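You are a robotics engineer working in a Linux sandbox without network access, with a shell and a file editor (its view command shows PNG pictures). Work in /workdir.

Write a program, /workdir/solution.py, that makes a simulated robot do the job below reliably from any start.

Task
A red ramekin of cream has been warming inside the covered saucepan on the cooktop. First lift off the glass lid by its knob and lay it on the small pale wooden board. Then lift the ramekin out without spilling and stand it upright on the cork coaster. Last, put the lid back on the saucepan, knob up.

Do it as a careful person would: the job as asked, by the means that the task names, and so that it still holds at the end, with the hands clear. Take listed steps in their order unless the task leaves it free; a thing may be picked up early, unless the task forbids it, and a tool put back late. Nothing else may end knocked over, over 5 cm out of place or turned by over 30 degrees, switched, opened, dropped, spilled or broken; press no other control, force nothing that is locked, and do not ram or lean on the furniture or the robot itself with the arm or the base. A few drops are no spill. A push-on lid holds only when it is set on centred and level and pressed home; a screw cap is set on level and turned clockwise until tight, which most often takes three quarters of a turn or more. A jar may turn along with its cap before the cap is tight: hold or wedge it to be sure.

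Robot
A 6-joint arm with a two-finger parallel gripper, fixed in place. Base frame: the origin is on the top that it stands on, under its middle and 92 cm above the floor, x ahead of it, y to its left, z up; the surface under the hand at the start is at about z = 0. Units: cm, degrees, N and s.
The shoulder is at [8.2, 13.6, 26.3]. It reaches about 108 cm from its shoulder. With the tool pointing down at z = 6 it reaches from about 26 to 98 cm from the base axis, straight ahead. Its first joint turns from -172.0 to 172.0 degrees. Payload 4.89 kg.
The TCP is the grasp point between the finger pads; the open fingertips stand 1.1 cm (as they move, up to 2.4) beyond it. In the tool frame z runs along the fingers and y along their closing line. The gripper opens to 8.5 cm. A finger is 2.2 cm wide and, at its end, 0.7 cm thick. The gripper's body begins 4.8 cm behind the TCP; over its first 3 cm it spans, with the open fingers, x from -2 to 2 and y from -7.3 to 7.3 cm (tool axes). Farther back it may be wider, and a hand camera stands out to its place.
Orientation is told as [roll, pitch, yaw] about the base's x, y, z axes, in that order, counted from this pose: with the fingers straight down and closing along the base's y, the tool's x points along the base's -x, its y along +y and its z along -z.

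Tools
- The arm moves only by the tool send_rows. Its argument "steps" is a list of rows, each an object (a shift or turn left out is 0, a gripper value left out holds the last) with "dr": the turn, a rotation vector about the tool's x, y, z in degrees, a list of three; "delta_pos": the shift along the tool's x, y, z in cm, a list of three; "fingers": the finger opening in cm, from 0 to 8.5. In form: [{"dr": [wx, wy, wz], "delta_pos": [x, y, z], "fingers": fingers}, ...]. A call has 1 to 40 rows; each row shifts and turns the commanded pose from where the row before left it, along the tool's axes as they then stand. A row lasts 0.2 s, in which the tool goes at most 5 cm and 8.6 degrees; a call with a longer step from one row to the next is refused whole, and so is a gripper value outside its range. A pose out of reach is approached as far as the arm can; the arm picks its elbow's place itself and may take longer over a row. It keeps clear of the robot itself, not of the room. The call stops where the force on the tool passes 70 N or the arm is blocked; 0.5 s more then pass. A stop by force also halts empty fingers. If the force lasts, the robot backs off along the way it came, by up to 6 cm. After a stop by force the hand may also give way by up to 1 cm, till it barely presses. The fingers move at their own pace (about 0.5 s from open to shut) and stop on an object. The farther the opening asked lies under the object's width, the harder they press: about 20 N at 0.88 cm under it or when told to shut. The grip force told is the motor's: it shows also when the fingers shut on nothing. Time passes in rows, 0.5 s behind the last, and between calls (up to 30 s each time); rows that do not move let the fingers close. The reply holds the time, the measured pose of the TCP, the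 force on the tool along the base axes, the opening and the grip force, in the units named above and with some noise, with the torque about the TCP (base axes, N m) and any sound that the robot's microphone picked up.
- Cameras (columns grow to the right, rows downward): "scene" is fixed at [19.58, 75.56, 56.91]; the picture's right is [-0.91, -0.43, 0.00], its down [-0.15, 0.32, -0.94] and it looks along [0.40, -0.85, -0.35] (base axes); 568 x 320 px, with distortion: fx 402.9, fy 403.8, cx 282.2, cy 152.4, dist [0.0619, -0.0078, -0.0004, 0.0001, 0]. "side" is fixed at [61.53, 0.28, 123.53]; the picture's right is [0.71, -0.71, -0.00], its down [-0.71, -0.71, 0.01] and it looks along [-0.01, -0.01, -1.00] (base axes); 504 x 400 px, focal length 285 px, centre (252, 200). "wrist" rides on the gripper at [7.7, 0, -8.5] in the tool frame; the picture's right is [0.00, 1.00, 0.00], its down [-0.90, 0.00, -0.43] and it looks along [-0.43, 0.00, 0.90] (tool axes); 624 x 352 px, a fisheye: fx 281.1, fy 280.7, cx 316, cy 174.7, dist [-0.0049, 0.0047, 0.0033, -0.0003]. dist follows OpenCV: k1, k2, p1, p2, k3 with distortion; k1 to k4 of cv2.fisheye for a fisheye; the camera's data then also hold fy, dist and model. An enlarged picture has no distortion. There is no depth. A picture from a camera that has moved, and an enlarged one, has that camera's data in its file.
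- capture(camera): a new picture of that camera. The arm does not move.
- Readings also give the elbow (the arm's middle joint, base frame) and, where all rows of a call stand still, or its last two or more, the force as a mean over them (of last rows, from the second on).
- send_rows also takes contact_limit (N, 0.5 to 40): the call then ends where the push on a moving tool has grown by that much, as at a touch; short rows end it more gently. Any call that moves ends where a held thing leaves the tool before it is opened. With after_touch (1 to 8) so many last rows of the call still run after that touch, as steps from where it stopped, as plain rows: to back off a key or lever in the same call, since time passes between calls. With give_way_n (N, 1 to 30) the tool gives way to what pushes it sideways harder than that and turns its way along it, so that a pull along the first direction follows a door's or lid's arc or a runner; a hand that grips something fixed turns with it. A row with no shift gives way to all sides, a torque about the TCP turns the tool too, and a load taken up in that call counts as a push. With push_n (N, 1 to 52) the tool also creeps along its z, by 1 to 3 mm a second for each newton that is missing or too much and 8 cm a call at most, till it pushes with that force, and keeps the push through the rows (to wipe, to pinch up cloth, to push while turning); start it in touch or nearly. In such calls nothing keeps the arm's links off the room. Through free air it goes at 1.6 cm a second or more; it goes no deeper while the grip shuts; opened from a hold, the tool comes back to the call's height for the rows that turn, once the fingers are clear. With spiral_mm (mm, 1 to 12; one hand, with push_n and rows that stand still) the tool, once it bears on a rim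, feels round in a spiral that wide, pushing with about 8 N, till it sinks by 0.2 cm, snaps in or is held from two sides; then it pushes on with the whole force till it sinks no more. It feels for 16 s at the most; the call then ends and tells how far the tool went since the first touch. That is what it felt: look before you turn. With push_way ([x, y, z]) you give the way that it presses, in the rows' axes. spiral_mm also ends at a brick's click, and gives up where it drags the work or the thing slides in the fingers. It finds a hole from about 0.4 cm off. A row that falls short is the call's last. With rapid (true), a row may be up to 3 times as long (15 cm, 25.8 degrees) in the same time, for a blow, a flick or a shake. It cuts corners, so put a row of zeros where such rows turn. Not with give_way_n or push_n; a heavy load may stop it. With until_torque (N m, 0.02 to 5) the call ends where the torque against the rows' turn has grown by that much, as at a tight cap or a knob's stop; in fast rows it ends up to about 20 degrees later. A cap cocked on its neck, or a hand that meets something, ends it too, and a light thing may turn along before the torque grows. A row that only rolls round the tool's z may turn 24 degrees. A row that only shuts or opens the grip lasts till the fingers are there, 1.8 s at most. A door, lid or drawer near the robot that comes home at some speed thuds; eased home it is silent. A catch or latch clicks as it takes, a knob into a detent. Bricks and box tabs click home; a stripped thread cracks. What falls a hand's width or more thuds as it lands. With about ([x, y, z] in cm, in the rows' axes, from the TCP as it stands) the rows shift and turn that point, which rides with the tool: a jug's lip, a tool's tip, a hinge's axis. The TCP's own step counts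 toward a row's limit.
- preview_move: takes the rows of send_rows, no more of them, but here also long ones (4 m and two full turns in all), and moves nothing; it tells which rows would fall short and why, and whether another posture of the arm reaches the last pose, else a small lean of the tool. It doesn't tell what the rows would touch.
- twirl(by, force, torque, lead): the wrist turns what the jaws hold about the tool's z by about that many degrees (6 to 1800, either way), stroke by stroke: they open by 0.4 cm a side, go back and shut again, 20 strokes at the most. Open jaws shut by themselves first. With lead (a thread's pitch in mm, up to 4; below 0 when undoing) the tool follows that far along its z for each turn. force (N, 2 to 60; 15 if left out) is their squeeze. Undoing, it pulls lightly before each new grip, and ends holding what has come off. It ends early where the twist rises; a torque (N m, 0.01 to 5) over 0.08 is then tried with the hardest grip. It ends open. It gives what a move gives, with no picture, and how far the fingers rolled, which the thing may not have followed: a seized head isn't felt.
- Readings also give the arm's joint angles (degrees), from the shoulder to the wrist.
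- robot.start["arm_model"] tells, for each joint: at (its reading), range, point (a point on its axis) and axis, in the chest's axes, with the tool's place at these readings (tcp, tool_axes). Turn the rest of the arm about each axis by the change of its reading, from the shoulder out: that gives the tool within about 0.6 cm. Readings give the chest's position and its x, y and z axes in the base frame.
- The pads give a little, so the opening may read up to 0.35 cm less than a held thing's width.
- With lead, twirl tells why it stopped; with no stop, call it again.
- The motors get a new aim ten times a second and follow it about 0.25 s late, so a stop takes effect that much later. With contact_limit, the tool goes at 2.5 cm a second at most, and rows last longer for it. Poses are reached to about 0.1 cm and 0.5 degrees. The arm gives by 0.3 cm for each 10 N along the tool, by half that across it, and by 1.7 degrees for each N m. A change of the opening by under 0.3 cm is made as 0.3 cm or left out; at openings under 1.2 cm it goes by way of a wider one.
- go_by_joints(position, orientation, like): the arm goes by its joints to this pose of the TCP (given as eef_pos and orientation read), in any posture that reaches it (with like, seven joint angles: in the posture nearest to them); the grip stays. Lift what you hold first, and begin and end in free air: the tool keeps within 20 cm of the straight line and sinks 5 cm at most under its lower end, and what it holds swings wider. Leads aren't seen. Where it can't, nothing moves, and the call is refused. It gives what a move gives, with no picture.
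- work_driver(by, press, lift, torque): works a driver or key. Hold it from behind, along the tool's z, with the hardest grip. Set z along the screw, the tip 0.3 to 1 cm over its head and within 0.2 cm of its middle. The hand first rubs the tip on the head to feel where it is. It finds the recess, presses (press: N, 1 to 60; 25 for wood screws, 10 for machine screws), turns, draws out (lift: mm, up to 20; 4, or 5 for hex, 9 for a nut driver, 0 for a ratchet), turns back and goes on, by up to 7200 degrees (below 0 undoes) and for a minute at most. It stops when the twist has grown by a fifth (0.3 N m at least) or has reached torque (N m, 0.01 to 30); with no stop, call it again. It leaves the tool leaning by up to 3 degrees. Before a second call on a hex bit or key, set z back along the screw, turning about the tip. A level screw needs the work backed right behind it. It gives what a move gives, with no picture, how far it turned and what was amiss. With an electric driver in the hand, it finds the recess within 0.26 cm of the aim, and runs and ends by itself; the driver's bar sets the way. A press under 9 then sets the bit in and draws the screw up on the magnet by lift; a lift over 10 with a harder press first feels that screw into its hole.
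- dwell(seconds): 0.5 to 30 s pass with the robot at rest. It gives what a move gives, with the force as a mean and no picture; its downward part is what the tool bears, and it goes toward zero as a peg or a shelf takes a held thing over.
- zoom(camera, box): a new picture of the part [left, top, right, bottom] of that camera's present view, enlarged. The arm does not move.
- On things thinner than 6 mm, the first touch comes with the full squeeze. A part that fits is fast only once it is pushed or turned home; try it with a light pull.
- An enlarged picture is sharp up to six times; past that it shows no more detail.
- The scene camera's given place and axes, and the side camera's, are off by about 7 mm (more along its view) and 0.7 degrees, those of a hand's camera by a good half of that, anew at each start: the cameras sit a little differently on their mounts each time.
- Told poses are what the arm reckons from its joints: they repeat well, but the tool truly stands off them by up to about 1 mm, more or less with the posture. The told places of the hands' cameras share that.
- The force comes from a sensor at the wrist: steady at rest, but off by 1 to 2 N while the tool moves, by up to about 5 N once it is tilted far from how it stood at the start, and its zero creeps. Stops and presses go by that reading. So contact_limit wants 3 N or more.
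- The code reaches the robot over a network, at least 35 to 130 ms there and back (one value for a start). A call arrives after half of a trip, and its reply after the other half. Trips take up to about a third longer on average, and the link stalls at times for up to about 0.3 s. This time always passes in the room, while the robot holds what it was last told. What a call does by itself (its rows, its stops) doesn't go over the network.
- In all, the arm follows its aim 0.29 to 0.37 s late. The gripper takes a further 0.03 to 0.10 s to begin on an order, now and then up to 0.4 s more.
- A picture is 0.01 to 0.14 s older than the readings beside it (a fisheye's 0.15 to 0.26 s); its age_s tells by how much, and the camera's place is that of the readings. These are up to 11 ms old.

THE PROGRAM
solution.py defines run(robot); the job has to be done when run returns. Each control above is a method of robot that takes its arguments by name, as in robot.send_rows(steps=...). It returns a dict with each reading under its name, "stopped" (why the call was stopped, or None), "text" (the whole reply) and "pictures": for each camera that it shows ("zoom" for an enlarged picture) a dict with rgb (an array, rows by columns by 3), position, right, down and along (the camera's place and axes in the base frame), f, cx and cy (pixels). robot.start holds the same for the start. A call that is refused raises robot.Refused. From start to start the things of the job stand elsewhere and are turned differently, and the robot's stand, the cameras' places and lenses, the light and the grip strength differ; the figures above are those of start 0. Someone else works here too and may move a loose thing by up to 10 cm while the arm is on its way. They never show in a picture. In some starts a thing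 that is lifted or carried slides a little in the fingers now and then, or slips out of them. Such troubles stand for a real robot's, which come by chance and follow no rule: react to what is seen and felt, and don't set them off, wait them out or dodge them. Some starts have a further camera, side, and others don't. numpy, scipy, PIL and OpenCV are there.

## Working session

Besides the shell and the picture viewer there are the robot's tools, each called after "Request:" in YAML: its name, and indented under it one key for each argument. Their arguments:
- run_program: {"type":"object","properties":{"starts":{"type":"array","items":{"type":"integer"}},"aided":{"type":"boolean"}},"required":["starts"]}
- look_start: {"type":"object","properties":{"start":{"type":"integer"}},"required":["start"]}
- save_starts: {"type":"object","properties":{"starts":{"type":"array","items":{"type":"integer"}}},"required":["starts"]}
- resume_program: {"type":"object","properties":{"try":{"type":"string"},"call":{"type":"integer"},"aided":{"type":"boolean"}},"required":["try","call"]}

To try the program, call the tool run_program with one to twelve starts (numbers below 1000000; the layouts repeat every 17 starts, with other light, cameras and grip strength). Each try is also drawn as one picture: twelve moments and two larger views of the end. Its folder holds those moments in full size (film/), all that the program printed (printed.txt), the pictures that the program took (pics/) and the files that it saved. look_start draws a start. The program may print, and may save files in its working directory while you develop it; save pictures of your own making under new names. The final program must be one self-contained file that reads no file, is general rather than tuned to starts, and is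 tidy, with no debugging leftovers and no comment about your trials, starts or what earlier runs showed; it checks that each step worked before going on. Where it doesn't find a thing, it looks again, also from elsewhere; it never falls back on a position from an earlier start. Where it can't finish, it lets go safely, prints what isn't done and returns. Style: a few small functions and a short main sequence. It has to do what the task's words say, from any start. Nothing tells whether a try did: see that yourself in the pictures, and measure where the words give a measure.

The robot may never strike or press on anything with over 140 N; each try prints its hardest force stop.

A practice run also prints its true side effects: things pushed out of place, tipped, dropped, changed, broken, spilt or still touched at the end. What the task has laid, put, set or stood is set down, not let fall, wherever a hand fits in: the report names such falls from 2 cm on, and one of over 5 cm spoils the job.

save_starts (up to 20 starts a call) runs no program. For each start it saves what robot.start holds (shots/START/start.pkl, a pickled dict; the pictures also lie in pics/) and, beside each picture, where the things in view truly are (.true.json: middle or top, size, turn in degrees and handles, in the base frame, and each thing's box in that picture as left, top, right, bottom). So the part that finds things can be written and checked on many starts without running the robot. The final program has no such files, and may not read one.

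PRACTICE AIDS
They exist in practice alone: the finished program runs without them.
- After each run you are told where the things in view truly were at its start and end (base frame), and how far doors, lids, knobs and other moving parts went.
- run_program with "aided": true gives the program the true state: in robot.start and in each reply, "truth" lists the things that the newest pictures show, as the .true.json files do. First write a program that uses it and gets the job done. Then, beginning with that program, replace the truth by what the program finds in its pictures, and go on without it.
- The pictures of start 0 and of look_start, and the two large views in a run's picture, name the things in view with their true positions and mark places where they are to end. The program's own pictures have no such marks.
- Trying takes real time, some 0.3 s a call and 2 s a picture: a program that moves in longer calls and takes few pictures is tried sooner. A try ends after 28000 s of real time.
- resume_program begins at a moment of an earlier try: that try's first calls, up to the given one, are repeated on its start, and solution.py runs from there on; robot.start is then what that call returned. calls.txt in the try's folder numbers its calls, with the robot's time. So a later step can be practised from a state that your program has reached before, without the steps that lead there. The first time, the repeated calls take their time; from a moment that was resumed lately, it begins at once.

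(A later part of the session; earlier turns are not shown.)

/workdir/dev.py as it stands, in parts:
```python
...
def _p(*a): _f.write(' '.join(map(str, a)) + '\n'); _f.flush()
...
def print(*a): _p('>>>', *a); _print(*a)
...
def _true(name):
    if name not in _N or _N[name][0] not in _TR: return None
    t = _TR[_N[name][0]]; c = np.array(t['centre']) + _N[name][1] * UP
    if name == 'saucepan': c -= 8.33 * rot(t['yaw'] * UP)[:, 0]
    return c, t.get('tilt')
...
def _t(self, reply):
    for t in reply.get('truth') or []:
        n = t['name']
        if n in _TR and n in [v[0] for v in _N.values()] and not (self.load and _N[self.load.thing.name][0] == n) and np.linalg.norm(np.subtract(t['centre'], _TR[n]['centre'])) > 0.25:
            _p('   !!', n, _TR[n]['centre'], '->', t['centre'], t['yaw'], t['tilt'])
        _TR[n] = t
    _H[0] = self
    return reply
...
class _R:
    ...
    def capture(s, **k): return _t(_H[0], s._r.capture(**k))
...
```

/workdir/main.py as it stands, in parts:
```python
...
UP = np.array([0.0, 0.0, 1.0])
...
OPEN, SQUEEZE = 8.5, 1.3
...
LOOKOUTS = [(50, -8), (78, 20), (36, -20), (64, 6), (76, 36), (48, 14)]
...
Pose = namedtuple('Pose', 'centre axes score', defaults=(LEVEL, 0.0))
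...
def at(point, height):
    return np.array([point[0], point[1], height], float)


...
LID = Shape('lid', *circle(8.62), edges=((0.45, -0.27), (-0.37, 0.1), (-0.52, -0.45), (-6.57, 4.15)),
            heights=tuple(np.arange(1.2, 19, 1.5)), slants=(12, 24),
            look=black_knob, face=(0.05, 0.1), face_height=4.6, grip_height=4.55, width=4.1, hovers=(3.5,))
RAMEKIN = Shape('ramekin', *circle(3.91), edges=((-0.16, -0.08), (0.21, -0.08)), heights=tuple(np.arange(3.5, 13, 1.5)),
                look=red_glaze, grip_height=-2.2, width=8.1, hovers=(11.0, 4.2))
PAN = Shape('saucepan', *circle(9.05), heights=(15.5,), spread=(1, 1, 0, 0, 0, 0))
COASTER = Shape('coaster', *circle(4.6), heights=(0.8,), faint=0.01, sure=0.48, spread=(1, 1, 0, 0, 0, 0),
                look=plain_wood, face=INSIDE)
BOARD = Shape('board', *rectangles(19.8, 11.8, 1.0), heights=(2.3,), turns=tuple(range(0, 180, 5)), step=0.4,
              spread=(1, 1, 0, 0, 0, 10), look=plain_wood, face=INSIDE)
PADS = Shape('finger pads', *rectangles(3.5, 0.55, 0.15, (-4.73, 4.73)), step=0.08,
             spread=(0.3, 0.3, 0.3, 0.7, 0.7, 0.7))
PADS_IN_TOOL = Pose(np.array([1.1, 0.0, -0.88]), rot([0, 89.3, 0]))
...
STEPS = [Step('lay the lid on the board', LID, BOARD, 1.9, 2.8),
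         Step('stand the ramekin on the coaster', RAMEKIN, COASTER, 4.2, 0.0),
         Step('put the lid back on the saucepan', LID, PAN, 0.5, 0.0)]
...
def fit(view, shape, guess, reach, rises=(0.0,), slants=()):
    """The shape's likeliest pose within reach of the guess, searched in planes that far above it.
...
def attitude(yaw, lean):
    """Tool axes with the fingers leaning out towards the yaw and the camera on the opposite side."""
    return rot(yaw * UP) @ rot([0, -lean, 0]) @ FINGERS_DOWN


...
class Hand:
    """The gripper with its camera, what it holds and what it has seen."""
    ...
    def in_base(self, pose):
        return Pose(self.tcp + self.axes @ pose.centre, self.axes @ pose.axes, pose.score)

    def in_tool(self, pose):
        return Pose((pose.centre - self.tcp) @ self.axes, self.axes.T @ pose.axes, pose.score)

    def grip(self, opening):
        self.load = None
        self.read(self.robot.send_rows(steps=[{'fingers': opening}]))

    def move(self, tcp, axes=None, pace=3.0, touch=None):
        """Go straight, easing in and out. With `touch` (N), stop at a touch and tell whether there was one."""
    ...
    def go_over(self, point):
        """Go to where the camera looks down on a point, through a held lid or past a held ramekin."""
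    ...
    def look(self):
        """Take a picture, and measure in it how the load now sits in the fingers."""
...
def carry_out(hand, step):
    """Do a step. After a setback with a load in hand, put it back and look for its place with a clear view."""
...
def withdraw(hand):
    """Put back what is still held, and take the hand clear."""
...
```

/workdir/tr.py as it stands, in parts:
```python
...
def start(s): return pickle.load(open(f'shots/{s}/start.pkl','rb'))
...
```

Request:
run_program:
  starts: [3517,470001]
  aided: true

```text
start 3517: the program ran to its end; ended at 222 s after 92 calls; force stops 0; side effects: none; picture: runs/032_start3517/film.png
truly, at the start (base frame, cm): saucepan lid middle [91.0, 27.8, 17.7], turned -45.0 degrees; wooden trivet middle [57.3, 13.9, 1.5], turned -15.0 degrees; ramekin middle [91.0, 27.8, 8.8], turned -45.0 degrees; cork coaster middle [41.8, -22.0, 0.4], turned -134.0 degrees; saucepan middle [96.9, 21.9, 11.1], turned -45.0 degrees; air fryer temperature dial middle [51.6, -38.4, 27.9], turned to 0.0 degrees (shut 0.0, open 180.0); air fryer time dial middle [45.5, -44.5, 27.9], turned to 0.0 degrees (shut 0.0, open 180.0); microwave time dial middle [53.7, -18.5, 14.0], turned to 0.0 degrees (shut 0.0, open 240.0); air fryer middle [49.5, -42.4, 14.9], turned -135.0 degrees; microwave start button middle [52.7, -20.9, 6.0], slid to -0.0 (shut 0.0, open 0.3); air fryer basket middle [44.8, -37.7, 6.7], slid to 0.0 (shut 0.0, open 19.0); microwave middle [78.4, -19.0, 13.0], turned -135.0 degrees; microwave door middle [70.9, -4.3, 13.7], turned to 0.0 degrees (shut 0.0, open 95.0); wine glass middle [38.5, -56.2, 13.1], turned -45.0 degrees
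truly, at the end (base frame, cm): saucepan lid middle [91.1, 27.7, 17.8], turned -45.0 degrees; wooden trivet middle [57.3, 13.9, 1.5], turned -15.0 degrees; ramekin middle [41.5, -22.0, 2.9], turned -115.0 degrees; cork coaster middle [41.8, -22.0, 0.4], turned -134.0 degrees; saucepan middle [96.9, 21.9, 11.1], turned -45.0 degrees; microwave time dial middle [53.7, -18.5, 14.0], turned to 0.0 degrees (shut 0.0, open 240.0); microwave stop button middle [56.1, -17.5, 6.0], slid to -0.0 (shut 0.0, open 0.3); air fryer temperature dial middle [51.6, -38.4, 27.9], turned to 0.0 degrees (shut 0.0, open 180.0); microwave door middle [70.9, -4.3, 13.7], turned to 0.0 degrees (shut 0.0, open 95.0); microwave start button middle [52.7, -20.9, 6.0], slid to -0.0 (shut 0.0, open 0.3); air fryer time dial middle [45.5, -44.5, 27.9], turned to 0.0 degrees (shut 0.0, open 180.0); microwave middle [78.4, -19.0, 13.0], turned -135.0 degrees; air fryer middle [49.5, -42.4, 14.9], turned -135.0 degrees; air fryer basket middle [44.8, -37.7, 6.7], slid to 0.0 (shut 0.0, open 19.0)
truly, parts that move: air fryer temperature dial turns from 0 (shut) to 180 (open) degrees: 0 at the start, 0 to 0 on the way, 0 at the end; air fryer time dial turns from 0 (shut) to 180 (open) degrees: 0 at the start, 0 to 0 on the way, 0 at the end; microwave time dial turns from 0 (shut) to 240 (open) degrees: 0 at the start, 0 to 0 on the way, 0 at the end; microwave start button slides from 0 (shut) to 3 (open) mm: -0 at the start, -0 to -0 on the way, -0 at the end; air fryer basket slides from 0 (shut) to 190 (open) mm: 0 at the start, 0 to 0 on the way, 0 at the end; microwave door turns from 0 (shut) to 95 (open) degrees: 0 at the start, 0 to 0 on the way, 0 at the end; microwave stop button slides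 from 0 (shut) to 3 (open) mm: -0 at the start, -0 to -0 on the way, -0 at the end; right cooktop dial turns from 0 (shut) to 150 (open) degrees: 0 at the start, 0 to 0 on the way, 0 at the end
Done: lay the lid on the board.
Done: stand the ramekin on the coaster.
Done: put the lid back on the saucepan.

start 470001: the program ran to its end; ended at 210 s after 92 calls; force stops 0; side effects: none; picture: runs/032_start470001/film.png
truly, at the start (base frame, cm): saucepan lid middle [91.0, 20.8, 17.7], turned -45.0 degrees; wooden trivet middle [61.2, 0.0, 1.5], turned 142.0 degrees; ramekin middle [91.0, 20.8, 8.8], turned -45.0 degrees; cork coaster middle [36.2, -21.2, 0.4], turned 71.0 degrees; saucepan middle [96.9, 14.9, 11.1], turned -45.0 degrees; microwave door middle [70.9, -11.4, 13.7], turned to 0.0 degrees (shut 0.0, open 95.0); microwave time dial middle [53.7, -25.6, 14.0], turned to 0.0 degrees (shut 0.0, open 240.0); microwave stop button middle [56.1, -24.5, 6.0], slid to -0.0 (shut 0.0, open 0.3); microwave start button middle [52.7, -27.9, 6.0], slid to -0.0 (shut 0.0, open 0.3); microwave middle [78.4, -26.1, 13.0], turned -135.0 degrees; air fryer temperature dial middle [51.6, -45.5, 27.9], turned to 0.0 degrees (shut 0.0, open 180.0)
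truly, at the end (base frame, cm): saucepan lid middle [91.1, 20.8, 17.7], turned -47.0 degrees; wooden trivet middle [61.2, 0.0, 1.5], turned 142.0 degrees; ramekin middle [35.9, -21.2, 2.9], turned -88.0 degrees; cork coaster middle [36.2, -21.2, 0.4], turned 71.0 degrees; saucepan middle [96.9, 14.9, 11.1], turned -45.0 degrees; microwave time dial middle [53.7, -25.6, 14.0], turned to 0.0 degrees (shut 0.0, open 240.0); microwave door middle [70.9, -11.4, 13.7], turned to 0.0 degrees (shut 0.0, open 95.0); microwave stop button middle [56.1, -24.5, 6.0], slid to -0.0 (shut 0.0, open 0.3); microwave start button middle [52.7, -27.9, 6.0], slid to -0.0 (shut 0.0, open 0.3); air fryer temperature dial middle [51.6, -45.5, 27.9], turned to 0.0 degrees (shut 0.0, open 180.0); microwave middle [78.4, -26.1, 13.0], turned -135.0 degrees; air fryer time dial middle [45.5, -51.6, 27.9], turned to 0.0 degrees (shut 0.0, open 180.0)
truly, parts that move: microwave door turns from 0 (shut) to 95 (open) degrees: 0 at the start, 0 to 0 on the way, 0 at the end; microwave time dial turns from 0 (shut) to 240 (open) degrees: 0 at the start, 0 to 0 on the way, 0 at the end; microwave stop button slides from 0 (shut) to 3 (open) mm: -0 at the start, -0 to -0 on the way, -0 at the end; microwave start button slides from 0 (shut) to 3 (open) mm: -0 at the start, -0 to -0 on the way, -0 at the end; air fryer temperature dial turns from 0 (shut) to 180 (open) degrees: 0 at the start, 0 to 0 on the way, 0 at the end; air fryer time dial turns from 0 (shut) to 180 (open) degrees: 0 at the start, 0 to 0 on the way, 0 at the end; air fryer basket slides from 0 (shut) to 190 (open) mm: 0 at the start, 0 to 0 on the way, 0 at the end; right cooktop dial turns from 0 (shut) to 150 (open) degrees: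 0 at the start, 0 to 0 on the way, 0 at the end
Done: lay the lid on the board.
Done: stand the ramekin on the coaster.
Done: put the lid back on the saucepan.
```

```bash
cd /workdir && cut -c1-220 runs/032_start470001/dbg.txt; grep -h "^grip" runs/032_start3517/dbg.txt
```

```text
grip 8.5 8.51 0.0 [-0.1, 0.2, 0.1]
mv t3 [46.6 -7.4 35. ] ori [0.1, -0.1, -10.4] err [ 0.01 -0.01  0.02] F [0.7, 0.0, -0.8] T  w 8.51 elb 115.3  
  fit  finger pads reach 2.5 z 35 score 0.94 [45.54 -7.11 35.75] tilt [-10.6 -56.3]   0.6s
mv t5 [46.6 -7.4 35. ] ori [0.1, -0.1, -10.4] err [ 0.02 -0.01  0.02] F [0.8, 0.3, -0.7] T  w 8.51 elb 115.2  
  fit  coaster reach 25 z 35 score 0.79 [ 36.33 -21.38   0.8 ] tilt [0. 0.]  ERR [ 0.13 -0.18  0.  ] 0 0.1s
mv t8 [ 33.5 -19.4  35. ] ori [-0.1, 0.0, -34.7] err [ 0.01 -0.03  0.07] F [0.6, -0.1, -0.5] T  w 8.51 elb 123.2  
  fit  coaster reach 12 z 35 score 0.80 [ 36.14 -21.35   0.8 ] tilt [0. 0.]  ERR [-0.06 -0.15  0.  ] 0 0.1s
mv t11 [46.6 -7.4 35. ] ori [-0.4, 0.1, -10.6] err [ 0.02 -0.1  -0.13] F [-0.2, 0.1, -0.4] T  w 8.51 elb 115.3  
  fit  board reach 25 z 35 score 0.80 [61.15 -0.28  2.3 ] tilt [0. 0.]  ERR [-0.05 -0.28  0.  ] 0 0.1s
mv t13 [57.6 -0.3 35. ] ori [0.4, -0.1, -0.5] err [-0.01  0.06  0.11] F [-0.2, 0.1, -0.8] T  w 8.51 elb 101.5  
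  fit  board reach 12 z 35 score 0.80 [61.25 -0.22  2.3 ] tilt [0. 0.]  ERR [ 0.05 -0.22  0.  ] 0 0.1s
mv t16 [46.6 -7.4 35. ] ori [-0.4, 0.0, -9.9] err [ 0.06 -0.07 -0.02] F [0.3, 0.4, -0.7] T  w 8.51 elb 115.2  
  fit  lid reach 25 z 35 score 0.32 [ 69.39 -10.72  16.46] tilt [-5.3  6.6]  ERR [-21.61 -31.52   0.46] 0 2.2s
mv t23 [74.6 19.1 35. ] ori [0.6, -0.1, 15.2] err [ 0.11 -0.11  0.06] F [-0.1, 0.2, -0.4] T  w 8.51 elb 66.2  
  fit  lid reach 25 z 35 score 0.90 [91.33 20.71 16.15] tilt [ 0.4 -1. ]  ERR [ 0.33 -0.09  0.15] 0 1.0s
mv t26 [87.7 19.8 35. ] ori [-0.2, 0.2, 13.8] err [-0.02  0.11  0.04] F [-0.2, 0.2, -0.6] T  w 8.51 elb 22.0  
  fit  lid reach 12 z 35 score 0.87 [91.13 20.71 15.97] tilt [ 0.1 -0.9]  ERR [ 0.13 -0.09 -0.03] 0 0.5s
mv t28 [87.7 19.9 35. ] ori [-0.2, 0.2, 13.8] err [ 0.01 -0.05  0.05] F [-0.2, 0.4, -0.8] T  w 8.51 elb 22.1  
  fit  lid reach 12 z 35 score 0.87 [91.12 20.72 15.98] tilt [ 0.1 -1. ]  ERR [ 0.12 -0.08 -0.02] 0 0.7s
mv t35 [91.  20.7 24. ] ori [0.1, -1.5, 13.8] err [0.05 0.1  0.  ] F [0.1, 0.0, -0.2] T [0.0, 0.01, -0.02] w 8.51 elb 29.8  
  fit  lid reach 2.5 z 24 score 0.85 [91.07 20.74 15.98] tilt [ 0.1 -1.3]  ERR [ 0.07 -0.06 -0.02] 0 0.3s
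mv t36 [91.  20.7 24. ] ori [0.2, -0.8, 13.3] err [ 0.01 -0.06  0.02] F [0.1, 0.3, -1.0] T [-0.04, 0.02, -0.02] w 8.51 elb 28.8  
mv t40 [91.  20.7 20.5] ori [0.2, -0.8, 13.3] err [-0.03 -0.05  0.  ] F [0.0, 0.4, -0.6] T [-0.06, 0.01, 0.0] w 8.51 elb 33.6  
grip 2.8 4.07 20.9 [0.0, 0.8, -0.6]
mv t43 [91.  20.7 24.5] ori [0.2, -0.8, 13.3] err [-0.01 -0.01 -0.04] F [0.1, 0.0, -3.7] T  w 4.05 elb 28.2  
  fit held lid reach 1.5 z 24 score 0.71 [91.06 20.65 19.88] tilt [-0.2 -0.4] intool [-0.05 -0.06  4.62] ERR [ 0.06 -0.05  0.08] 0 0.3s
mv t46 [90.2 20.5 28.5] ori [0.2, -0.8, 13.3] err [-0.01  0.04 -0.04] F [0.0, 0.3, -4.0] T  w 4.05 elb 25.2  
mv t47 [88. 20. 35.] ori [0.2, -0.8, 13.3] err [-0.04  0.05  0.04] F [0.3, -0.2, -4.0] T  w 4.05 elb 23.4  
mv t52 [57.7 -0.2 35. ] ori [0.3, -0.5, -0.1] err [ 0.1  -0.09 -0.01] F [0.5, 0.5, -3.9] T  w 4.05 elb 101.7  
  fit held lid reach 1.5 z 35 score 0.65 [57.95 -0.32 30.35] tilt [-0.1  0. ] intool [-0.06 -0.05  4.64] ERR [ 0.05 -0.02  0.05] 0 0.3s
  fit  board reach 12 z 35 score 0.63 [61.25 -0.23  2.3 ] tilt [0. 0.]  ERR [ 0.05 -0.23  0.  ] 0 0.1s
mv t59 [61.1 -0.2 22. ] ori [0.3, -0.5, -0.1] err [ 0.01 -0.   -0.07] F [-0.1, 0.5, -3.5] T [-0.06, 0.01, -0.02] w 4.05 elb 108.9  
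  fit held lid reach 1.5 z 22 score 0.65 [61.29 -0.24 17.29] tilt [-0.  -0.1] intool [-0.09 -0.05  4.64] ERR [ 0.09 -0.04 -0.01] 0 0.8s
  mid board 1.2 0.34 [0. 0. 0.]
  mid board 12 0.34 [0. 0. 0.]
mv t66 [61.1 -0.2 11.3] ori [0.3, -0.5, -0.1] err [0.01 0.06 0.06] F [0.1, 0.1, -3.4] T [-0.02, 0.03, 0.0] w 4.05 elb 114.6  
mv t69 [61.1 -0.2  7.3] ori [0.4, -0.6, -0.2] err [0.05 0.05 1.57] F [0.0, 0.2, -3.0] T [-0.04, -0.05, -0.01] w 4.05 elb 115.3 stopped in row 12: the force on the tool changed by as much  
grip 8.5 8.49 0.0 [-0.2, 0.2, -0.6]
mv t72 [61.2 -0.2 13.4] ori [0.3, -0.6, -0.2] err [ 0.   -0.04 -0.04] F [0.4, 0.5, -0.7] T  w 8.49 elb 113.8  
  fit  lid reach 2.5 z 13 score 0.88 [61.31 -0.17  4.18] tilt [-0.2 -1.1]  ERR [ 0.11 -0.07 -0.02] 0 0.4s
mv t75 [61.2 -0.2 17.4] ori [0.3, -0.6, -0.2] err [ 0.04  0.01 -0.  ] F [0.2, 0.2, -1.2] T  w 8.49 elb 111.8  
mv t78 [61.2 -0.2 35. ] ori [0.4, -0.5, -0.2] err [-0.01 -0.1  -0.03] F [-0.1, 0.1, -0.7] T  w 8.49 elb 96.7  
mv t79 [57.8 -0.2 35. ] ori [0.2, 0.1, -0.1] err [0.02 0.06 0.03] F [0.2, 0.3, -0.6] T  w 8.49 elb 101.2  
  fit  board reach 12 z 35 score 0.17 [68.5   8.96  2.3 ] tilt [0. 0.]  ERR [7.3  8.96 0.  ] 0 0.2s
>>> Done: lay the lid on the board.
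mv t84 [87.7 19.9 35. ] ori [-0.2, 0.0, 13.4] err [ 0.05 -0.11 -0.01] F [-0.1, 0.0, -0.7] T  w 8.49 elb 22.7  
  fit  ramekin reach 12 z 35 score 0.87 [91.16 20.71 10.8 ] tilt [ 0.5 -0.9]  ERR [ 0.16 -0.09 -0.1 ] 0 0.6s
  fit  saucepan reach 12 z 35 score 0.88 [91.14 20.72 15.5 ] tilt [0. 0.]  ERR [ 0.13 -0.07  0.  ] 0 0.1s
mv t93 [91.1 20.7 19.6] ori [-0.2, 0.0, 13.9] err [ 0.   -0.02 -0.04] F [0.2, 0.1, -0.1] T [-0.02, 0.02, 0.0] w 8.49 elb 31.9  
  fit  ramekin reach 2.5 z 20 score 0.88 [91.03 20.71 10.96] tilt [-0.1  1.5]  ERR [ 0.03 -0.09  0.06] 0 0.4s
mv t97 [91.1 20.7 13. ] ori [0.2, -0.3, 13.4] err [-0.    0.    0.04] F [0.3, -0.2, -0.2] T [0.02, 0.03, 0.0] w 8.49 elb 38.1  
  fit  ramekin reach 2.5 z 13 score 0.83 [91.   20.75 10.94] tilt [ 0.1 -0.3]  ERR [-0.   -0.05  0.04] 0 0.3s
mv t98 [91.1 20.8 12.9] ori [0.2, 0.4, 13.9] err [ 0.04 -0.03  0.  ] F [0.5, 0.1, -0.6] T [-0.03, 0.06, -0.01] w 8.49 elb 36.7  
mv t102 [91.1 20.8  8.7] ori [0.2, 0.4, 13.9] err [ 0.01  0.07 -0.02] F [0.1, 0.6, -0.6] T [-0.08, -0.01, -0.01] w 8.49 elb 38.8  
grip 6.8 8.07 20.9 [0.1, 0.7, 0.4]
mv t105 [91.1 20.9 12.8] ori [0.2, 0.4, 13.9] err [-0.01 -0.03 -0.01] F [0.0, -0.3, -2.4] T  w 8.07 elb 36.9  
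  fit held ramekin reach 1.5 z 13 score 0.74 [90.96 20.79 14.94] tilt [-0.1 -0.9] intool [ 0.18  0.01 -2.19] ERR [ 0.06 -0.01  0.04] 0 0.4s
mv t108 [91.1 20.8 16.8] ori [0.2, 0.4, 13.9] err [-0.01 -0.03 -0.05] F [0.1, 0.2, -3.0] T  w 8.07 elb 34.1  
mv t111 [87.5 19.9 35. ] ori [0.2, 0.4, 13.9] err [-0.06  0.08  0.01] F [0.4, -0.4, -2.8] T  w 8.07 elb 22.8  
mv t118 [ 37.8 -22.5  35. ] ori [0.4, 1.0, -35.2] err [-0.13  0.04  0.02] F [0.4, -0.1, -2.2] T  w 8.05 elb 117.2  
  fit held ramekin reach 1.5 z 35 score 0.66 [ 37.56 -22.38  37.14] tilt [-0.  -0.2] intool [ 0.16  0.05 -2.12] ERR [0.06 0.02 0.04] 1 0.5s
  fit  coaster reach 12 z 35 score 0.80 [ 36.25 -21.39   0.8 ] tilt [0. 0.]  ERR [ 0.05 -0.19  0.  ] 0 0.1s
mv t126 [ 36.3 -21.5  22. ] ori [0.4, 1.0, -35.2] err [ 0.06 -0.03 -0.04] F [0.2, 0.5, -2.3] T [-0.06, 0.03, -0.01] w 8.05 elb 133.8  
  fit held ramekin reach 1.5 z 22 score 0.59 [ 36.57 -21.58  23.99] tilt [0.5 0.7] intool [-0.14  0.07 -2.03] ERR [ 0.37 -0.18 -0.01] 1 0.5s
  mid coaster 1.2 0.68 [ 0.  -0.2  0. ]
  mid coaster 12 0.68 [ 0.  -0.2  0. ]
mv t134 [ 36.1 -21.4   5.5] ori [0.5, 0.5, -35.2] err [-0.04  0.03 -0.01] F [-0.1, 0.2, -2.1] T [-0.03, -0.03, -0.02] w 8.05 elb 144.9  
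mv t137 [ 36.1 -21.4   1.5] ori [0.5, 0.5, -35.2] err [-0.02  0.05  1.51] F [-0.2, -0.2, -2.0] T [0.03, -0.04, -0.02] w 7.96 elb 145.3 stopped in row 11: the force on the tool changed by as much  
grip 8.5 8.51 0.1 [-0.1, -0.1, -0.6]
mv t140 [ 36.1 -21.3   7.5] ori [0.5, 0.5, -35.2] err [ 0.01  0.01 -0.03] F [-0.1, -0.1, -0.9] T  w 8.51 elb 144.4  
  fit  ramekin reach 2.5 z 7 score 0.83 [ 35.94 -21.21   5.05] tilt [ 0.1 -0. ]  ERR [ 0.04 -0.01  0.05] 0 0.4s
mv t143 [ 36.1 -21.3  11.5] ori [0.5, 0.5, -35.2] err [-0.03  0.03 -0.01] F [0.2, 0.3, -1.0] T  w 8.51 elb 142.7  
mv t146 [ 36.1 -21.3  35. ] ori [0.4, 0.3, -35.2] err [0.02 0.09 0.03] F [-0.2, 0.1, -1.1] T  w 8.51 elb 119.8  
mv t148 [ 33.1 -19.2  35. ] ori [-0.1, -0.2, -35.7] err [-0.02 -0.07 -0.02] F [0.3, -0.1, -0.8] T  w 8.51 elb 123.7  
  fit  coaster reach 12 z 35 score 0.26 [ 35.58 -10.04   0.8 ] tilt [0. 0.]  ERR [-0.62 11.16  0.  ] 0 0.1s
>>> Done: stand the ramekin on the coaster.
mv t152 [57.8 -0.2 35. ] ori [0.1, 0.4, -0.3] err [-0.06  0.13 -0.06] F [-0.1, -0.4, -0.5] T  w 8.51 elb 101.2  
  fit  lid reach 12 z 35 score 0.87 [61.48 -0.23  4.08] tilt [ 0.3 -0.5]  ERR [ 0.28 -0.13 -0.12] 0 0.9s
mv t164 [61.4 -0.2 12.1] ori [0.1, -1.1, 0.1] err [0.14 0.06 0.03] F [-0.3, 0.0, -0.4] T [-0.01, -0.04, 0.0] w 8.51 elb 114.0  
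  fit  lid reach 2.5 z 12 score 0.82 [61.29 -0.15  4.2 ] tilt [-0.2 -1. ]  ERR [ 0.09 -0.05  0.  ] 0 0.6s
mv t166 [61.2 -0.1 12.3] ori [0.1, -1.1, -0.4] err [-0.04  0.01  0.04] F [0.4, -0.2, -1.1] T [0.03, 0.05, -0.02] w 8.51 elb 114.6  
mv t169 [61.2 -0.1  8.8] ori [0.1, -1.1, -0.4] err [ 0.05 -0.02  0.01] F [0.0, 0.1, -0.2] T [-0.02, 0.0, -0.02] w 8.51 elb 115.6  
grip 2.8 4.05 20.4 [-0.5, 0.0, 0.1]
mv t172 [61.2 -0.2 12.8] ori [0.1, -1.1, -0.4] err [ 0.05 -0.02 -0.07] F [-0.1, 0.0, -3.7] T  w 4.05 elb 114.3  
  fit held lid reach 1.5 z 13 score 0.62 [61.34 -0.21  8.22] tilt [ 0.  -0.6] intool [ 0.04 -0.03  4.48] ERR [ 0.04 -0.01  0.02] 0 0.5s
mv t175 [61.3 -0.2 16.7] ori [0.1, -1.1, -0.4] err [0.02 0.   0.02] F [0.0, 0.3, -3.7] T  w 4.05 elb 112.4  
mv t178 [61.3 -0.2 35. ] ori [0.1, -1.0, -0.4] err [-0.05 -0.02 -0.01] F [-0.1, -0.1, -3.8] T  w 4.05 elb 97.1  
mv t182 [87.7 19.9 35. ] ori [0.1, -0.6, 13.8] err [-0.05  0.16  0.06] F [0.2, 0.0, -3.6] T  w 4.05 elb 24.5  
  fit held lid reach 1.5 z 35 score 0.71 [87.69 19.96 30.05] tilt [-0.7 -0. ] intool [ 0.07 -0.09  5.01] ERR [ 0.09 -0.04  0.05] 1 0.5s
  fit  saucepan reach 12 z 35 score 0.59 [91.23 20.75 15.5 ] tilt [0. 0.]  ERR [ 0.22 -0.04  0.  ] 0 0.1s
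mv t188 [90.6 20.6 27. ] ori [0.4, -1.0, 13.8] err [ 0.01  0.   -0.02] F [-0.1, -0.3, -3.6] T [0.02, -0.02, 0.0] w 4.05 elb 26.1  
  fit held lid reach 1.5 z 27 score 0.65 [90.63 20.59 22.03] tilt [-0.4 -0.2] intool [ 0.1  -0.06  4.96] ERR [ 0.03 -0.01  0.03] 1 0.8s
  mid saucepan 1.2 0.30 [-0.4 -0.2  0. ]
  mid saucepan 12 0.31 [ 1.2 -9.4  0. ]
mv t191 [91.2 20.7 23.5] ori [1.1, -1.0, 13.8] err [-0.03 -0.01  0.04] F [0.3, -0.2, -3.6] T [-0.01, 0.03, -0.02] w 4.05 elb 28.6  
mv t194 [91.2 20.7 19.5] ori [1.1, -1.0, 13.8] err [-0.02  0.01  1.91] F [-0.4, 0.2, -3.4] T [-0.03, -0.01, -0.01] w 4.05 elb 31.3 stopped in row 10: the force on the tool changed by as much  
   !! saucepan lid [91.2, 20.8, 18.1] -> [91.1, 20.8, 17.7] -47.0 0
grip 8.5 8.51 0.0 [-0.2, 0.1, -0.9]
mv t198 [91.3 20.7 25.9] ori [1.1, -1.0, 13.8] err [ 0.01  0.03 -0.04] F [0.0, 0.4, -1.0] T  w 8.51 elb 24.1  
  fit  lid reach 2.5 z 26 score 0.91 [91.13 20.79 15.96] tilt [ 0.1 -1.2]  ERR [ 0.03 -0.01 -0.04] 0 0.5s
mv t201 [89.9 20.4 29.9] ori [1.1, -1.0, 13.8] err [-0.06 -0.02 -0.02] F [0.1, 0.1, -1.2] T  w 8.51 elb 25.3  
mv t202 [88.1 20.  35. ] ori [1.1, -1.1, 13.8] err [0.01 0.02 0.02] F [-0.1, -0.1, -1.2] T  w 8.51 elb 23.0  
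mv t203 [87.7 19.9 35. ] ori [-0.1, 0.2, 13.5] err [-0.   -0.02  0.06] F [-0.2, 0.1, -0.6] T  w 8.51 elb 22.0  
  fit  saucepan reach 12 z 35 score 0.31 [87.35 17.89 15.5 ] tilt [0. 0.]  ERR [-3.66 -2.9   0.  ] 0 0.1s
>>> Done: put the lid back on the saucepan.
mv t210 [46.6 -7.4 35. ] ori [-0.1, 0.0, -10.0] err [ 0.11 -0.04 -0.04] F [0.4, 0.5, -1.2] T  w 8.51 elb 115.2  
grip 8.5 8.52 0.0 [0.0, 0.2, -0.4]
grip 2.8 4.05 25.7 [-0.9, -0.2, 1.7]
grip 8.5 8.52 0.1 [-0.5, 0.8, 1.2]
grip 6.8 8.13 25.9 [-1.2, 1.0, 3.7]
grip 8.5 8.52 0.1 [0.1, -0.4, 1.6]
grip 2.8 4.05 25.4 [0.0, 0.2, 1.9]
grip 8.5 8.52 0.1 [-0.5, -0.6, 1.0]
```

```bash
cd /workdir && cat > dev7.py <<'EOF'

def run(robot):
    hand = Hand(_R(robot))
    _p('start', robot.start['gripper_width'], robot.start['grasp_force'])
    hand.grip(OPEN)
    hand.go_over(LOOKOUTS[0])
    hand.pads = hand.in_tool(fit(hand.look(), PADS, hand.in_base(PADS_IN_TOOL), 2.5, np.arange(-1.2, 1.3, 0.15)))
    hand.seen[COASTER] = Pose(np.array(CO)); hand.seen[BOARD] = Pose(np.array(BO))
    hand.seen[PAN] = hand.seen[RAMEKIN] = Pose(np.array(PA)); hand.seen[LID] = Pose(np.array(BO))
    hand.obstacles = np.array([[200., 200, 0]])
    try:
        carry_out(hand, STEPS[1]); print('done 2')
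        carry_out(hand, STEPS[2]); print('done 3')
    except Trouble as e: print(e)
    withdraw(hand)
EOF
(cat main.py dev.py dev7.py; echo "CO=[36.2,-21.2,0.8]; BO=[61.2,0,2.3]; PA=[91.1,20.7,15.5]") > solution.py
```

```text
(no output)
```

Request:
resume_program:
  try: "030_start470001"
  call: 68
  aided: true

```text
start 470001: the program ran to its end; ended at 319 s after 78 calls; force stops 0; side effects: none; picture: runs/033_start470001/film.png
truly, at the start (base frame, cm): saucepan lid middle [91.0, 20.8, 17.7], turned -45.0 degrees; wooden trivet middle [61.2, 0.0, 1.5], turned 142.0 degrees; ramekin middle [91.0, 20.8, 8.8], turned -45.0 degrees; cork coaster middle [36.2, -21.2, 0.4], turned 71.0 degrees; saucepan middle [96.9, 14.9, 11.1], turned -45.0 degrees; microwave door middle [70.9, -11.4, 13.7], turned to 0.0 degrees (shut 0.0, open 95.0); microwave time dial middle [53.7, -25.6, 14.0], turned to 0.0 degrees (shut 0.0, open 240.0); microwave stop button middle [56.1, -24.5, 6.0], slid to -0.0 (shut 0.0, open 0.3); microwave start button middle [52.7, -27.9, 6.0], slid to -0.0 (shut 0.0, open 0.3); microwave middle [78.4, -26.1, 13.0], turned -135.0 degrees; air fryer temperature dial middle [51.6, -45.5, 27.9], turned to 0.0 degrees (shut 0.0, open 180.0)
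truly, at the end (base frame, cm): saucepan lid middle [61.2, -0.2, 5.9], turned -62.0 degrees; wooden trivet middle [61.2, 0.0, 1.5], turned 142.0 degrees; ramekin middle [93.3, 24.0, 8.8], turned -36.0 degrees; cork coaster middle [36.2, -21.2, 0.4], turned 71.0 degrees; saucepan middle [97.4, 14.9, 11.1], turned -45.0 degrees; microwave time dial middle [53.7, -25.6, 14.0], turned to 0.0 degrees (shut 0.0, open 240.0); microwave door middle [70.9, -11.4, 13.7], turned to 0.0 degrees (shut 0.0, open 95.0); microwave stop button middle [56.1, -24.5, 6.0], slid to -0.0 (shut 0.0, open 0.3); microwave start button middle [52.7, -27.9, 6.0], slid to -0.0 (shut 0.0, open 0.3); air fryer temperature dial middle [51.6, -45.5, 27.9], turned to 0.0 degrees (shut 0.0, open 180.0); microwave middle [78.4, -26.1, 13.0], turned -135.0 degrees; air fryer time dial middle [45.5, -51.6, 27.9], turned to 0.0 degrees (shut 0.0, open 180.0)
truly, parts that move: microwave door turns from 0 (shut) to 95 (open) degrees: 0 at the start, 0 to 0 on the way, 0 at the end; microwave time dial turns from 0 (shut) to 240 (open) degrees: 0 at the start, 0 to 0 on the way, 0 at the end; microwave stop button slides from 0 (shut) to 3 (open) mm: -0 at the start, -0 to -0 on the way, -0 at the end; microwave start button slides from 0 (shut) to 3 (open) mm: -0 at the start, -0 to -0 on the way, -0 at the end; air fryer temperature dial turns from 0 (shut) to 180 (open) degrees: 0 at the start, 0 to 0 on the way, 0 at the end; right cooktop dial turns from 0 (shut) to 150 (open) degrees: 0 at the start, 0 to 0 on the way, 0 at the end; left cooktop dial turns from 0 (shut) to 150 (open) degrees: 0 at the start, 0 to 0 on the way, 0 at the end; air fryer time dial turns from 0 (shut) to 180 (open) degrees: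 0 at the start, 0 to 0 on the way, 0 at the end
Setback: the fingers touched something on their way round the ramekin.
Setback: the fingers touched something on their way round the ramekin.
Setback: the fingers touched something on their way round the ramekin.
Setback: the fingers touched something on their way round the ramekin.
Setback: the fingers touched something on their way round the ramekin.
Setback: the fingers touched something on their way round the ramekin.
Setback: the fingers touched something on their way round the ramekin.
7 tries were not enough
```

```bash
cd /workdir && cut -c1-230 runs/033_start470001/dbg.txt | head -60; ls runs/033_start470001/pics | head -30
```

```text
start 0.0 11.2
grip 8.5 8.49 0.0 [0.1, -0.2, -0.7]
mv t121 [91.1 20.9 17.3] ori [0.0, -0.2, -35.8] err [-0.08  0.05 -0.32] F [0.3, 0.0, -1.0] T  w 8.49 elb 35.3  
mv t124 [87.7 20.1 35. ] ori [0.0, -0.2, -35.8] err [ 0.02 -0.03 -0.01] F [0.6, -0.1, -0.7] T  w 8.49 elb 23.0  
mv t130 [46.6 -7.4 35. ] ori [-0.2, -0.1, -10.2] err [-0.03  0.01 -0.04] F [0.2, -0.2, -0.4] T  w 8.49 elb 115.4  
  fit  finger pads reach 2.5 z 35 score 0.97 [45.57 -7.09 35.65] tilt [-10.4 -56.3]   0.6s
mv t136 [87.7 19.9 35. ] ori [0.3, 0.1, 13.6] err [ 0.09 -0.05 -0.03] F [-0.3, -0.1, -0.7] T  w 8.49 elb 22.1  
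  fit  ramekin reach 12 z 35 score 0.86 [92.82 23.86 11.17] tilt [3.3 2.7]  ERR [ 0.02 -0.14  0.27] 0 0.5s
mv t138 [87.1 22.3 35. ] ori [-0.1, -0.3, 15.2] err [ 0.02 -0.04  0.  ] F [-0.1, 0.2, -1.1] T  w 8.49 elb 23.5  
  fit  ramekin reach 12 z 35 score 0.85 [92.84 23.86 10.99] tilt [2.6 1.2]  ERR [ 0.04 -0.14  0.09] 0 0.5s
  fit  saucepan reach 12 z 35 score 0.89 [91.08 20.69 15.5 ] tilt [0. 0.]  ERR [ 0.07 -0.1   0.  ] 0 0.1s
mv t147 [91.7 23.4 19.8] ori [0.3, -0.8, 60.4] err [-0.04 -0.04  0.04] F [0.0, 0.2, -0.3] T [-0.03, -0.01, -0.01] w 8.49 elb 26.1  
  fit  ramekin reach 2.5 z 20 score 0.85 [92.82 23.85 11.02] tilt [5.8 1.1]  ERR [ 0.02 -0.15  0.12] 0 0.4s
mv t151 [92.6 23.7 13. ] ori [0.0, -1.0, 65.5] err [ 0.04  0.03 -0.06] F [-0.1, 0.2, -0.8] T [-0.02, -0.01, 0.0] w 8.49 elb 27.9  
  fit  ramekin reach 2.5 z 13 score 0.80 [92.78 23.8  11.07] tilt [4.6 2. ]  ERR [-0.02 -0.2   0.17] 0 0.4s
mv t153 [92.5 23.6 13.1] ori [0.0, -1.0, 65.5] err [0.05 0.04 0.01] F [-0.4, 0.0, -0.3] T [0.0, -0.06, -0.01] w 8.49 elb 28.3  
mv t155 [92.5 23.6  8.9] ori [-0.1, -1.0, 65.5] err [ 0.01 -0.02  3.09] F [-0.3, 0.3, -0.6] T [-0.06, -0.04, -0.01] w 8.49 elb 29.6 stopped in row 7: the force on the tool changed by as much a 
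>>> Setback: the fingers touched something on their way round the ramekin.
mv t157 [92.4 23.5 16. ] ori [0.0, -1.0, 65.5] err [-0.    0.05 -0.01] F [0.2, 0.0, -1.2] T  w 8.49 elb 27.1  
mv t160 [87.4 22.2 35. ] ori [-0.2, -1.1, 65.5] err [-0.08 -0.03 -0.02] F [0.4, -0.1, -1.0] T  w 8.49 elb 24.4  
mv t163 [87.1 22.2 35. ] ori [0.0, -0.2, 15.3] err [-0.03  0.03  0.02] F [-0.1, 0.0, -0.6] T  w 8.49 elb 23.5  
  fit  ramekin reach 12 z 35 score 0.86 [93.06 23.89 10.93] tilt [3.7 0.2]  ERR [ 0.16 -0.11  0.03] 0 0.6s
  fit  saucepan reach 12 z 35 score 0.88 [91.25 20.66 15.5 ] tilt [0. 0.]  ERR [ 0.14 -0.13  0.  ] 0 0.1s
mv t172 [92.  23.4 19.7] ori [-0.1, -1.8, 60.5] err [-0.04 -0.01 -0.02] F [-0.3, -0.1, -0.2] T [0.0, -0.06, -0.03] w 8.49 elb 27.0  
  fit  ramekin reach 2.5 z 20 score 0.86 [92.94 23.83 11.05] tilt [5.4 2.2]  ERR [ 0.04 -0.17  0.15] 0 0.4s
mv t177 [92.7 23.7 13.1] ori [0.1, -2.0, 65.4] err [-0.03 -0.01 -0.1 ] F [0.0, 0.2, -0.5] T [-0.05, -0.01, -0.01] w 8.49 elb 29.3  
  fit  ramekin reach 2.5 z 13 score 0.77 [92.92 23.9  11.  ] tilt [ 5.3 -0.6]  ERR [ 0.02 -0.1   0.1 ] 0 0.4s
mv t178 [92.8 23.7 13. ] ori [0.1, -2.0, 65.4] err [-0.05  0.01 -0.01] F [-0.2, 0.0, -0.4] T [-0.01, -0.05, -0.01] w 8.49 elb 28.7  
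mv t180 [92.8 23.7  8.8] ori [0.1, -2.0, 65.4] err [-0.01 -0.    3.17] F [0.3, -0.3, -0.2] T [0.03, 0.04, -0.01] w 8.49 elb 29.4 stopped in row 7: the force on the tool changed by as much a 
>>> Setback: the fingers touched something on their way round the ramekin.
mv t182 [92.5 23.7 16. ] ori [0.1, -2.0, 65.4] err [-0.02  0.02  0.  ] F [0.1, -0.1, -1.0] T  w 8.49 elb 27.2  
mv t185 [87.6 22.4 35. ] ori [0.1, -2.0, 65.4] err [ 0.07 -0.04 -0.06] F [0.3, 0.5, -0.9] T  w 8.49 elb 22.9  
mv t189 [87.1 22.3 35. ] ori [-0.1, -0.2, 15.9] err [-0.01 -0.02  0.07] F [0.3, -0.1, -0.6] T  w 8.49 elb 23.2  
  fit  ramekin reach 12 z 35 score 0.85 [93.14 23.87 11.11] tilt [3.4 0.8]  ERR [ 0.04 -0.13  0.21] 0 0.6s
  fit  saucepan reach 12 z 35 score 0.88 [91.39 20.68 15.5 ] tilt [0. 0.]  ERR [ 0.18 -0.11  0.  ] 0 0.1s
mv t198 [91.9 23.4 19.9] ori [0.4, -2.2, 60.0] err [-0.08  0.03 -0.  ] F [0.1, -0.1, -0.3] T [0.02, 0.01, -0.02] w 8.49 elb 27.2  
  fit  ramekin reach 2.5 z 20 score 0.84 [93.13 23.9  10.77] tilt [ 0.6 -0.7]  ERR [ 0.03 -0.1  -0.13] 0 0.3s
mv t202 [93.  23.6 12.8] ori [0.1, -1.8, 60.5] err [ 0.03 -0.05  0.03] F [0.0, -0.4, -0.5] T [0.04, -0.01, -0.01] w 8.49 elb 27.9  
  fit  ramekin reach 2.5 z 13 score 0.81 [93.06 23.81 10.96] tilt [ 0.7 -0.2]  ERR [-0.04 -0.19  0.06] 0 0.3s
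mv t204 [92.9 23.5 13. ] ori [0.1, -1.8, 60.4] err [-0.03 -0.   -0.09] F [-0.1, 0.0, -0.9] T [-0.02, -0.04, -0.02] w 8.49 elb 28.7  
mv t206 [92.9 23.5  8.8] ori [0.1, -1.8, 60.4] err [ 0.02 -0.03  2.88] F [-0.4, -0.4, -0.4] T [0.01, -0.05, 0.01] w 8.49 elb 29.4 stopped in row 8: the force on the tool changed by as much a 
>>> Setback: the fingers touched something on their way round the ramekin.
mv t208 [92.7 23.4 15.6] ori [0.1, -1.8, 60.5] err [-0.03  0.05 -0.06] F [-0.1, 0.3, -0.8] T  w 8.49 elb 27.6  
mv t211 [87.7 22.1 35. ] ori [-0.2, -2.0, 60.5] err [-0.15 -0.    0.01] F [0.0, -0.1, -1.2] T  w 8.49 elb 25.5  
mv t214 [87.1 22.2 35. ] ori [-0.1, -0.2, 15.2] err [-0.04  0.01  0.03] F [0.2, -0.4, -0.7] T  w 8.49 elb 23.7  
  fit  ramekin reach 12 z 35 score 0.84 [93.14 23.88 11.17] tilt [2.8 2.5]  ERR [ 0.04 -0.12  0.27] 0 0.8s
  fit  saucepan reach 12 z 35 score 0.87 [91.4  20.69 15.5 ] tilt [0. 0.]  ERR [ 0.1 -0.1  0. ] 0 0.1s
mv t223 [91.9 23.4 20. ] ori [0.3, -1.8, 65.4] err [-0.07  0.02 -0.02] F [-0.2, -0.3, -0.7] T [0.02, -0.03, -0.01] w 8.49 elb 26.2  
  fit  ramekin reach 2.5 z 20 score 0.81 [93.14 23.87 10.84] tilt [ 0.  -0.1]  ERR [ 0.04 -0.13 -0.06] 0 0.4s
mv t228 [92.9 23.5 12.8] ori [0.2, -2.2, 60.4] err [-0.04 -0.02 -0.04] F [-0.2, -0.1, -0.2] T [0.0, -0.04, -0.01] w 8.49 elb 28.8  
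  fit  ramekin reach 2.5 z 13 score 0.81 [93.08 23.86 10.97] tilt [ 0.4 -0.2]  ERR [-0.02 -0.14  0.07] 0 0.3s
mv t230 [92.9 23.5 13. ] ori [-0.4, -2.1, 60.5] err [ 0.02 -0.04  0.  ] F [0.0, -0.4, -1.0] T [0.04, 0.02, -0.03] w 8.49 elb 29.7  
mv t232 [92.9 23.5  8.8] ori [-0.2, -2.2, 60.5] err [ 0.04 -0.08  2.82] F [0.1, -0.1, 0.1] T [-0.02, 0.05, 0.01] w 8.49 elb 30.3 stopped in row 8: the force on the tool changed by as much a 
>>> Setback: the fingers touched something on their way round the ramekin.
mv t234 [92.9 23.4 15.6] ori [-0.4, -2.2, 60.5] err [0.02 0.13 0.05] F [-0.1, 0.2, -1.2] T  w 8.49 elb 27.2  
mv t237 [87.9 22.2 35. ] ori [-0.3, -2.1, 60.5] err [0.06 0.05 0.01] F [0.2, -0.1, -0.8] T  w 8.49 elb 22.9  
mv t240 [87.1 22.2 35. ] ori [0.0, 0.0, 15.2] err [-0.02  0.01 -0.03] F [0.1, 0.3, -0.5] T  w 8.49 elb 22.9  
  fit  ramekin reach 12 z 35 score 0.86 [93.18 23.94 11.06] tilt [3.7 0.7]  ERR [ 0.08 -0.06  0.16] 0 0.5s
  fit  saucepan reach 12 z 35 score 0.88 [91.42 20.75 15.5 ] tilt [0. 0.]  ERR [ 0.11 -0.04  0.  ] 0 0.1s
mv t249 [91.9 23.5 19.9] ori [-0.2, -2.1, 60.2] err [-0.08 -0.09 -0.04] F [0.3, 0.2, -0.3] T [-0.04, 0.02, 0.0] w 8.49 elb 28.3  
096_wrist.json
096_wrist.png
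098_wrist.json
098_wrist.png
101_wrist.json
101_wrist.png
104_wrist.json
104_wrist.png
106_wrist.json
106_wrist.png
114_wrist.json
114_wrist.png
117_wrist.json
117_wrist.png
119_wrist.json
119_wrist.png
126_wrist.json
126_wrist.png
129_wrist.json
129_wrist.png
131_wrist.json
131_wrist.png
138_wrist.json
138_wrist.png
141_wrist.json
141_wrist.png
143_wrist.json
143_wrist.png
150_wrist.json
150_wrist.png
```

```bash
cd /workdir && cat > dev8.py <<'EOF'

def run(robot):
    hand = Hand(_R(robot))
    hand.grip(OPEN)
    hand.obstacles = np.array([[200., 200, 0]])
    hand.move(hand.tcp + 4 * UP, pace=1.0)
    _t(hand, robot.capture(camera='wrist'))
    pan, ram = _true('saucepan')[0], _true('ramekin')[0]
    _p(pan, ram)
    way = (ram - pan) * [1, 1, 0]; way /= np.linalg.norm(way)
    axes = attitude(np.degrees(np.arctan2(way[1], way[0])), 1)
    for t in (-2.6, -2.2, -1.8, -1.4, 2.6, 2.2, 1.8, 1.4, 1.0):
        hand.move(at(pan + t * way, 14), axes)
        touched = hand.move(at(pan + t * way, 8.8), pace=0.5, touch=4)
        _t(hand, robot.capture(camera='wrist'))
        _p('T', t, touched, hand.tcp, _true('saucepan')[0], _true('ramekin')[0])
        hand.move(at(hand.tcp, 14), pace=1.0)
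EOF
cat main.py dev.py dev8.py > solution.py
```

```text
(no output)
```

Request:
resume_program:
  try: "030_start470001"
  call: 68
  aided: true

```text
start 470001: the program ran to its end; ended at 189 s after 39 calls; force stops 0; side effects: none; picture: runs/034_start470001/film.png
truly, at the start (base frame, cm): saucepan lid middle [91.0, 20.8, 17.7], turned -45.0 degrees; wooden trivet middle [61.2, 0.0, 1.5], turned 142.0 degrees; ramekin middle [91.0, 20.8, 8.8], turned -45.0 degrees; cork coaster middle [36.2, -21.2, 0.4], turned 71.0 degrees; saucepan middle [96.9, 14.9, 11.1], turned -45.0 degrees; microwave door middle [70.9, -11.4, 13.7], turned to 0.0 degrees (shut 0.0, open 95.0); microwave time dial middle [53.7, -25.6, 14.0], turned to 0.0 degrees (shut 0.0, open 240.0); microwave stop button middle [56.1, -24.5, 6.0], slid to -0.0 (shut 0.0, open 0.3); microwave start button middle [52.7, -27.9, 6.0], slid to -0.0 (shut 0.0, open 0.3); microwave middle [78.4, -26.1, 13.0], turned -135.0 degrees; air fryer temperature dial middle [51.6, -45.5, 27.9], turned to 0.0 degrees (shut 0.0, open 180.0)
truly, at the end (base frame, cm): saucepan lid middle [61.2, -0.2, 5.9], turned -62.0 degrees; wooden trivet middle [61.2, 0.0, 1.5], turned 142.0 degrees; ramekin middle [92.8, 24.0, 8.8], turned -35.0 degrees; cork coaster middle [36.2, -21.2, 0.4], turned 71.0 degrees; saucepan middle [96.9, 14.9, 11.1], turned -45.0 degrees; cooktop middle [98.8, 28.5, 3.1], turned -135.0 degrees; right cooktop dial middle [73.7, 25.3, 5.5], turned to 0.0 degrees (shut 0.0, open 150.0); left cooktop dial middle [94.2, 45.8, 5.5], turned to 0.0 degrees (shut 0.0, open 150.0); cooktop cord middle [117.5, -2.6, 1.3]; microwave door middle [70.9, -11.4,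 13.7], turned to 0.0 degrees (shut 0.0, open 95.0); silicone spatula middle [135.3, 18.6, 14.9], turned 94.0 degrees
truly, parts that move: microwave door turns from 0 (shut) to 95 (open) degrees: 0 at the start, 0 to 0 on the way, 0 at the end; microwave time dial turns from 0 (shut) to 240 (open) degrees: 0 at the start, 0 to 0 on the way, 0 at the end; microwave stop button slides from 0 (shut) to 3 (open) mm: -0 at the start, -0 to -0 on the way, -0 at the end; microwave start button slides from 0 (shut) to 3 (open) mm: -0 at the start, -0 to -0 on the way, -0 at the end; air fryer temperature dial turns from 0 (shut) to 180 (open) degrees: 0 at the start, 0 to 0 on the way, 0 at the end; right cooktop dial turns from 0 (shut) to 150 (open) degrees: 0 at the start, 0 to 0 on the way, 0 at the end; left cooktop dial turns from 0 (shut) to 150 (open) degrees: 0 at the start, 0 to 0 on the way, 0 at the end
```

```bash
cd /workdir && cut -c1-200 runs/034_start470001/dbg.txt | grep -v "^mv.* 14\. *\]"
```

```text
grip 8.5 8.49 0.0 [0.1, -0.2, -0.7]
mv t121 [91.1 20.9 17.3] ori [0.0, -0.2, -35.8] err [-0.08  0.05 -0.32] F [0.3, 0.0, -1.0] T  w 8.49 elb 35.3  
[91.00980051 20.79019949 15.5       ] [92.8 24.  10.9]
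mv t129 [89.7 18.5  8.8] ori [0.0, -0.9, 61.0] err [0.06 0.02 2.69] F [-0.3, 0.3, 0.0] T [0.0, -0.03, 0.01] w 8.49 elb 46.4 stopped in row 10: the force on the tool changed by as much  
T -2.6 True [89.8  18.54 11.49] [91.00980051 20.79019949 15.5       ] [92.8 23.9 10.9]
mv t135 [89.9 18.9  8.8] ori [0.1, -0.9, 60.9] err [-0.02 -0.01  2.4 ] F [0.7, -0.3, -0.4] T [0.01, 0.01, -0.03] w 8.49 elb 45.6 stopped in row 10: the force on the tool changed by as much  
T -2.2 True [89.92 18.86 11.2 ] [91.00980051 20.79019949 15.5       ] [92.8 23.9 10.9]
mv t142 [90.1 19.2  8.8] ori [0.1, -1.4, 60.5] err [-0.02 -0.03  0.05] F [0.1, 0.2, -0.3] T [-0.03, -0.01, -0.02] w 8.49 elb 46.3  
T -1.8 False [90.11 19.19  8.85] [91.00980051 20.79019949 15.5       ] [92.8 23.9 10.9]
mv t150 [90.3 19.6  8.8] ori [-0.4, -0.9, 61.0] err [ 0.   -0.03  0.02] F [-0.2, -0.2, -0.4] T [0.03, -0.02, -0.01] w 8.49 elb 45.3  
T -1.4 False [90.33 19.54  8.82] [91.00980051 20.79019949 15.5       ] [92.8 23.9 10.9]
mv t157 [92.3 23.1  8.8] ori [0.2, -1.0, 61.0] err [ 0.05 -0.05  2.65] F [0.1, -0.2, 0.1] T [0.01, -0.02, 0.0] w 8.49 elb 31.4 stopped in row 10: the force on the tool changed by as much  
T 2.6 True [92.33 23.01 11.45] [91.00980051 20.79019949 15.5       ] [92.8 23.9 10.9]
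mv t163 [92.1 22.7  8.8] ori [0.1, -1.0, 61.0] err [0.02 0.01 2.45] F [0.5, -0.3, -0.6] T [-0.02, 0.05, 0.0] w 8.49 elb 33.2 stopped in row 11: the force on the tool changed by as much  
T 2.2 True [92.1  22.72 11.25] [91.00980051 20.79019949 15.5       ] [92.8 24.  10.9]
mv t170 [91.9 22.4  8.8] ori [0.1, -1.0, 60.5] err [ 0.01  0.03 -0.06] F [0.5, 0.2, -0.7] T [-0.04, 0.06, 0.0] w 8.49 elb 35.8  
T 1.8 False [91.9  22.39  8.74] [91.00980051 20.79019949 15.5       ] [92.8 24.  10.9]
mv t178 [91.7 22.   8.8] ori [-0.4, -0.9, 61.0] err [-0.07  0.01  0.05] F [0.1, -0.2, -0.4] T [0.02, 0.02, 0.0] w 8.49 elb 37.8  
T 1.4 False [91.62 22.02  8.85] [91.00980051 20.79019949 15.5       ] [92.8 24.  10.9]
mv t186 [91.5 21.7  8.8] ori [0.1, -1.0, 61.0] err [-0.02  0.01  0.01] F [0.0, 0.0, -0.2] T [-0.01, 0.0, -0.01] w 8.49 elb 38.1  
T 1.0 False [91.48 21.67  8.81] [91.00980051 20.79019949 15.5       ] [92.8 24.  10.9]
```

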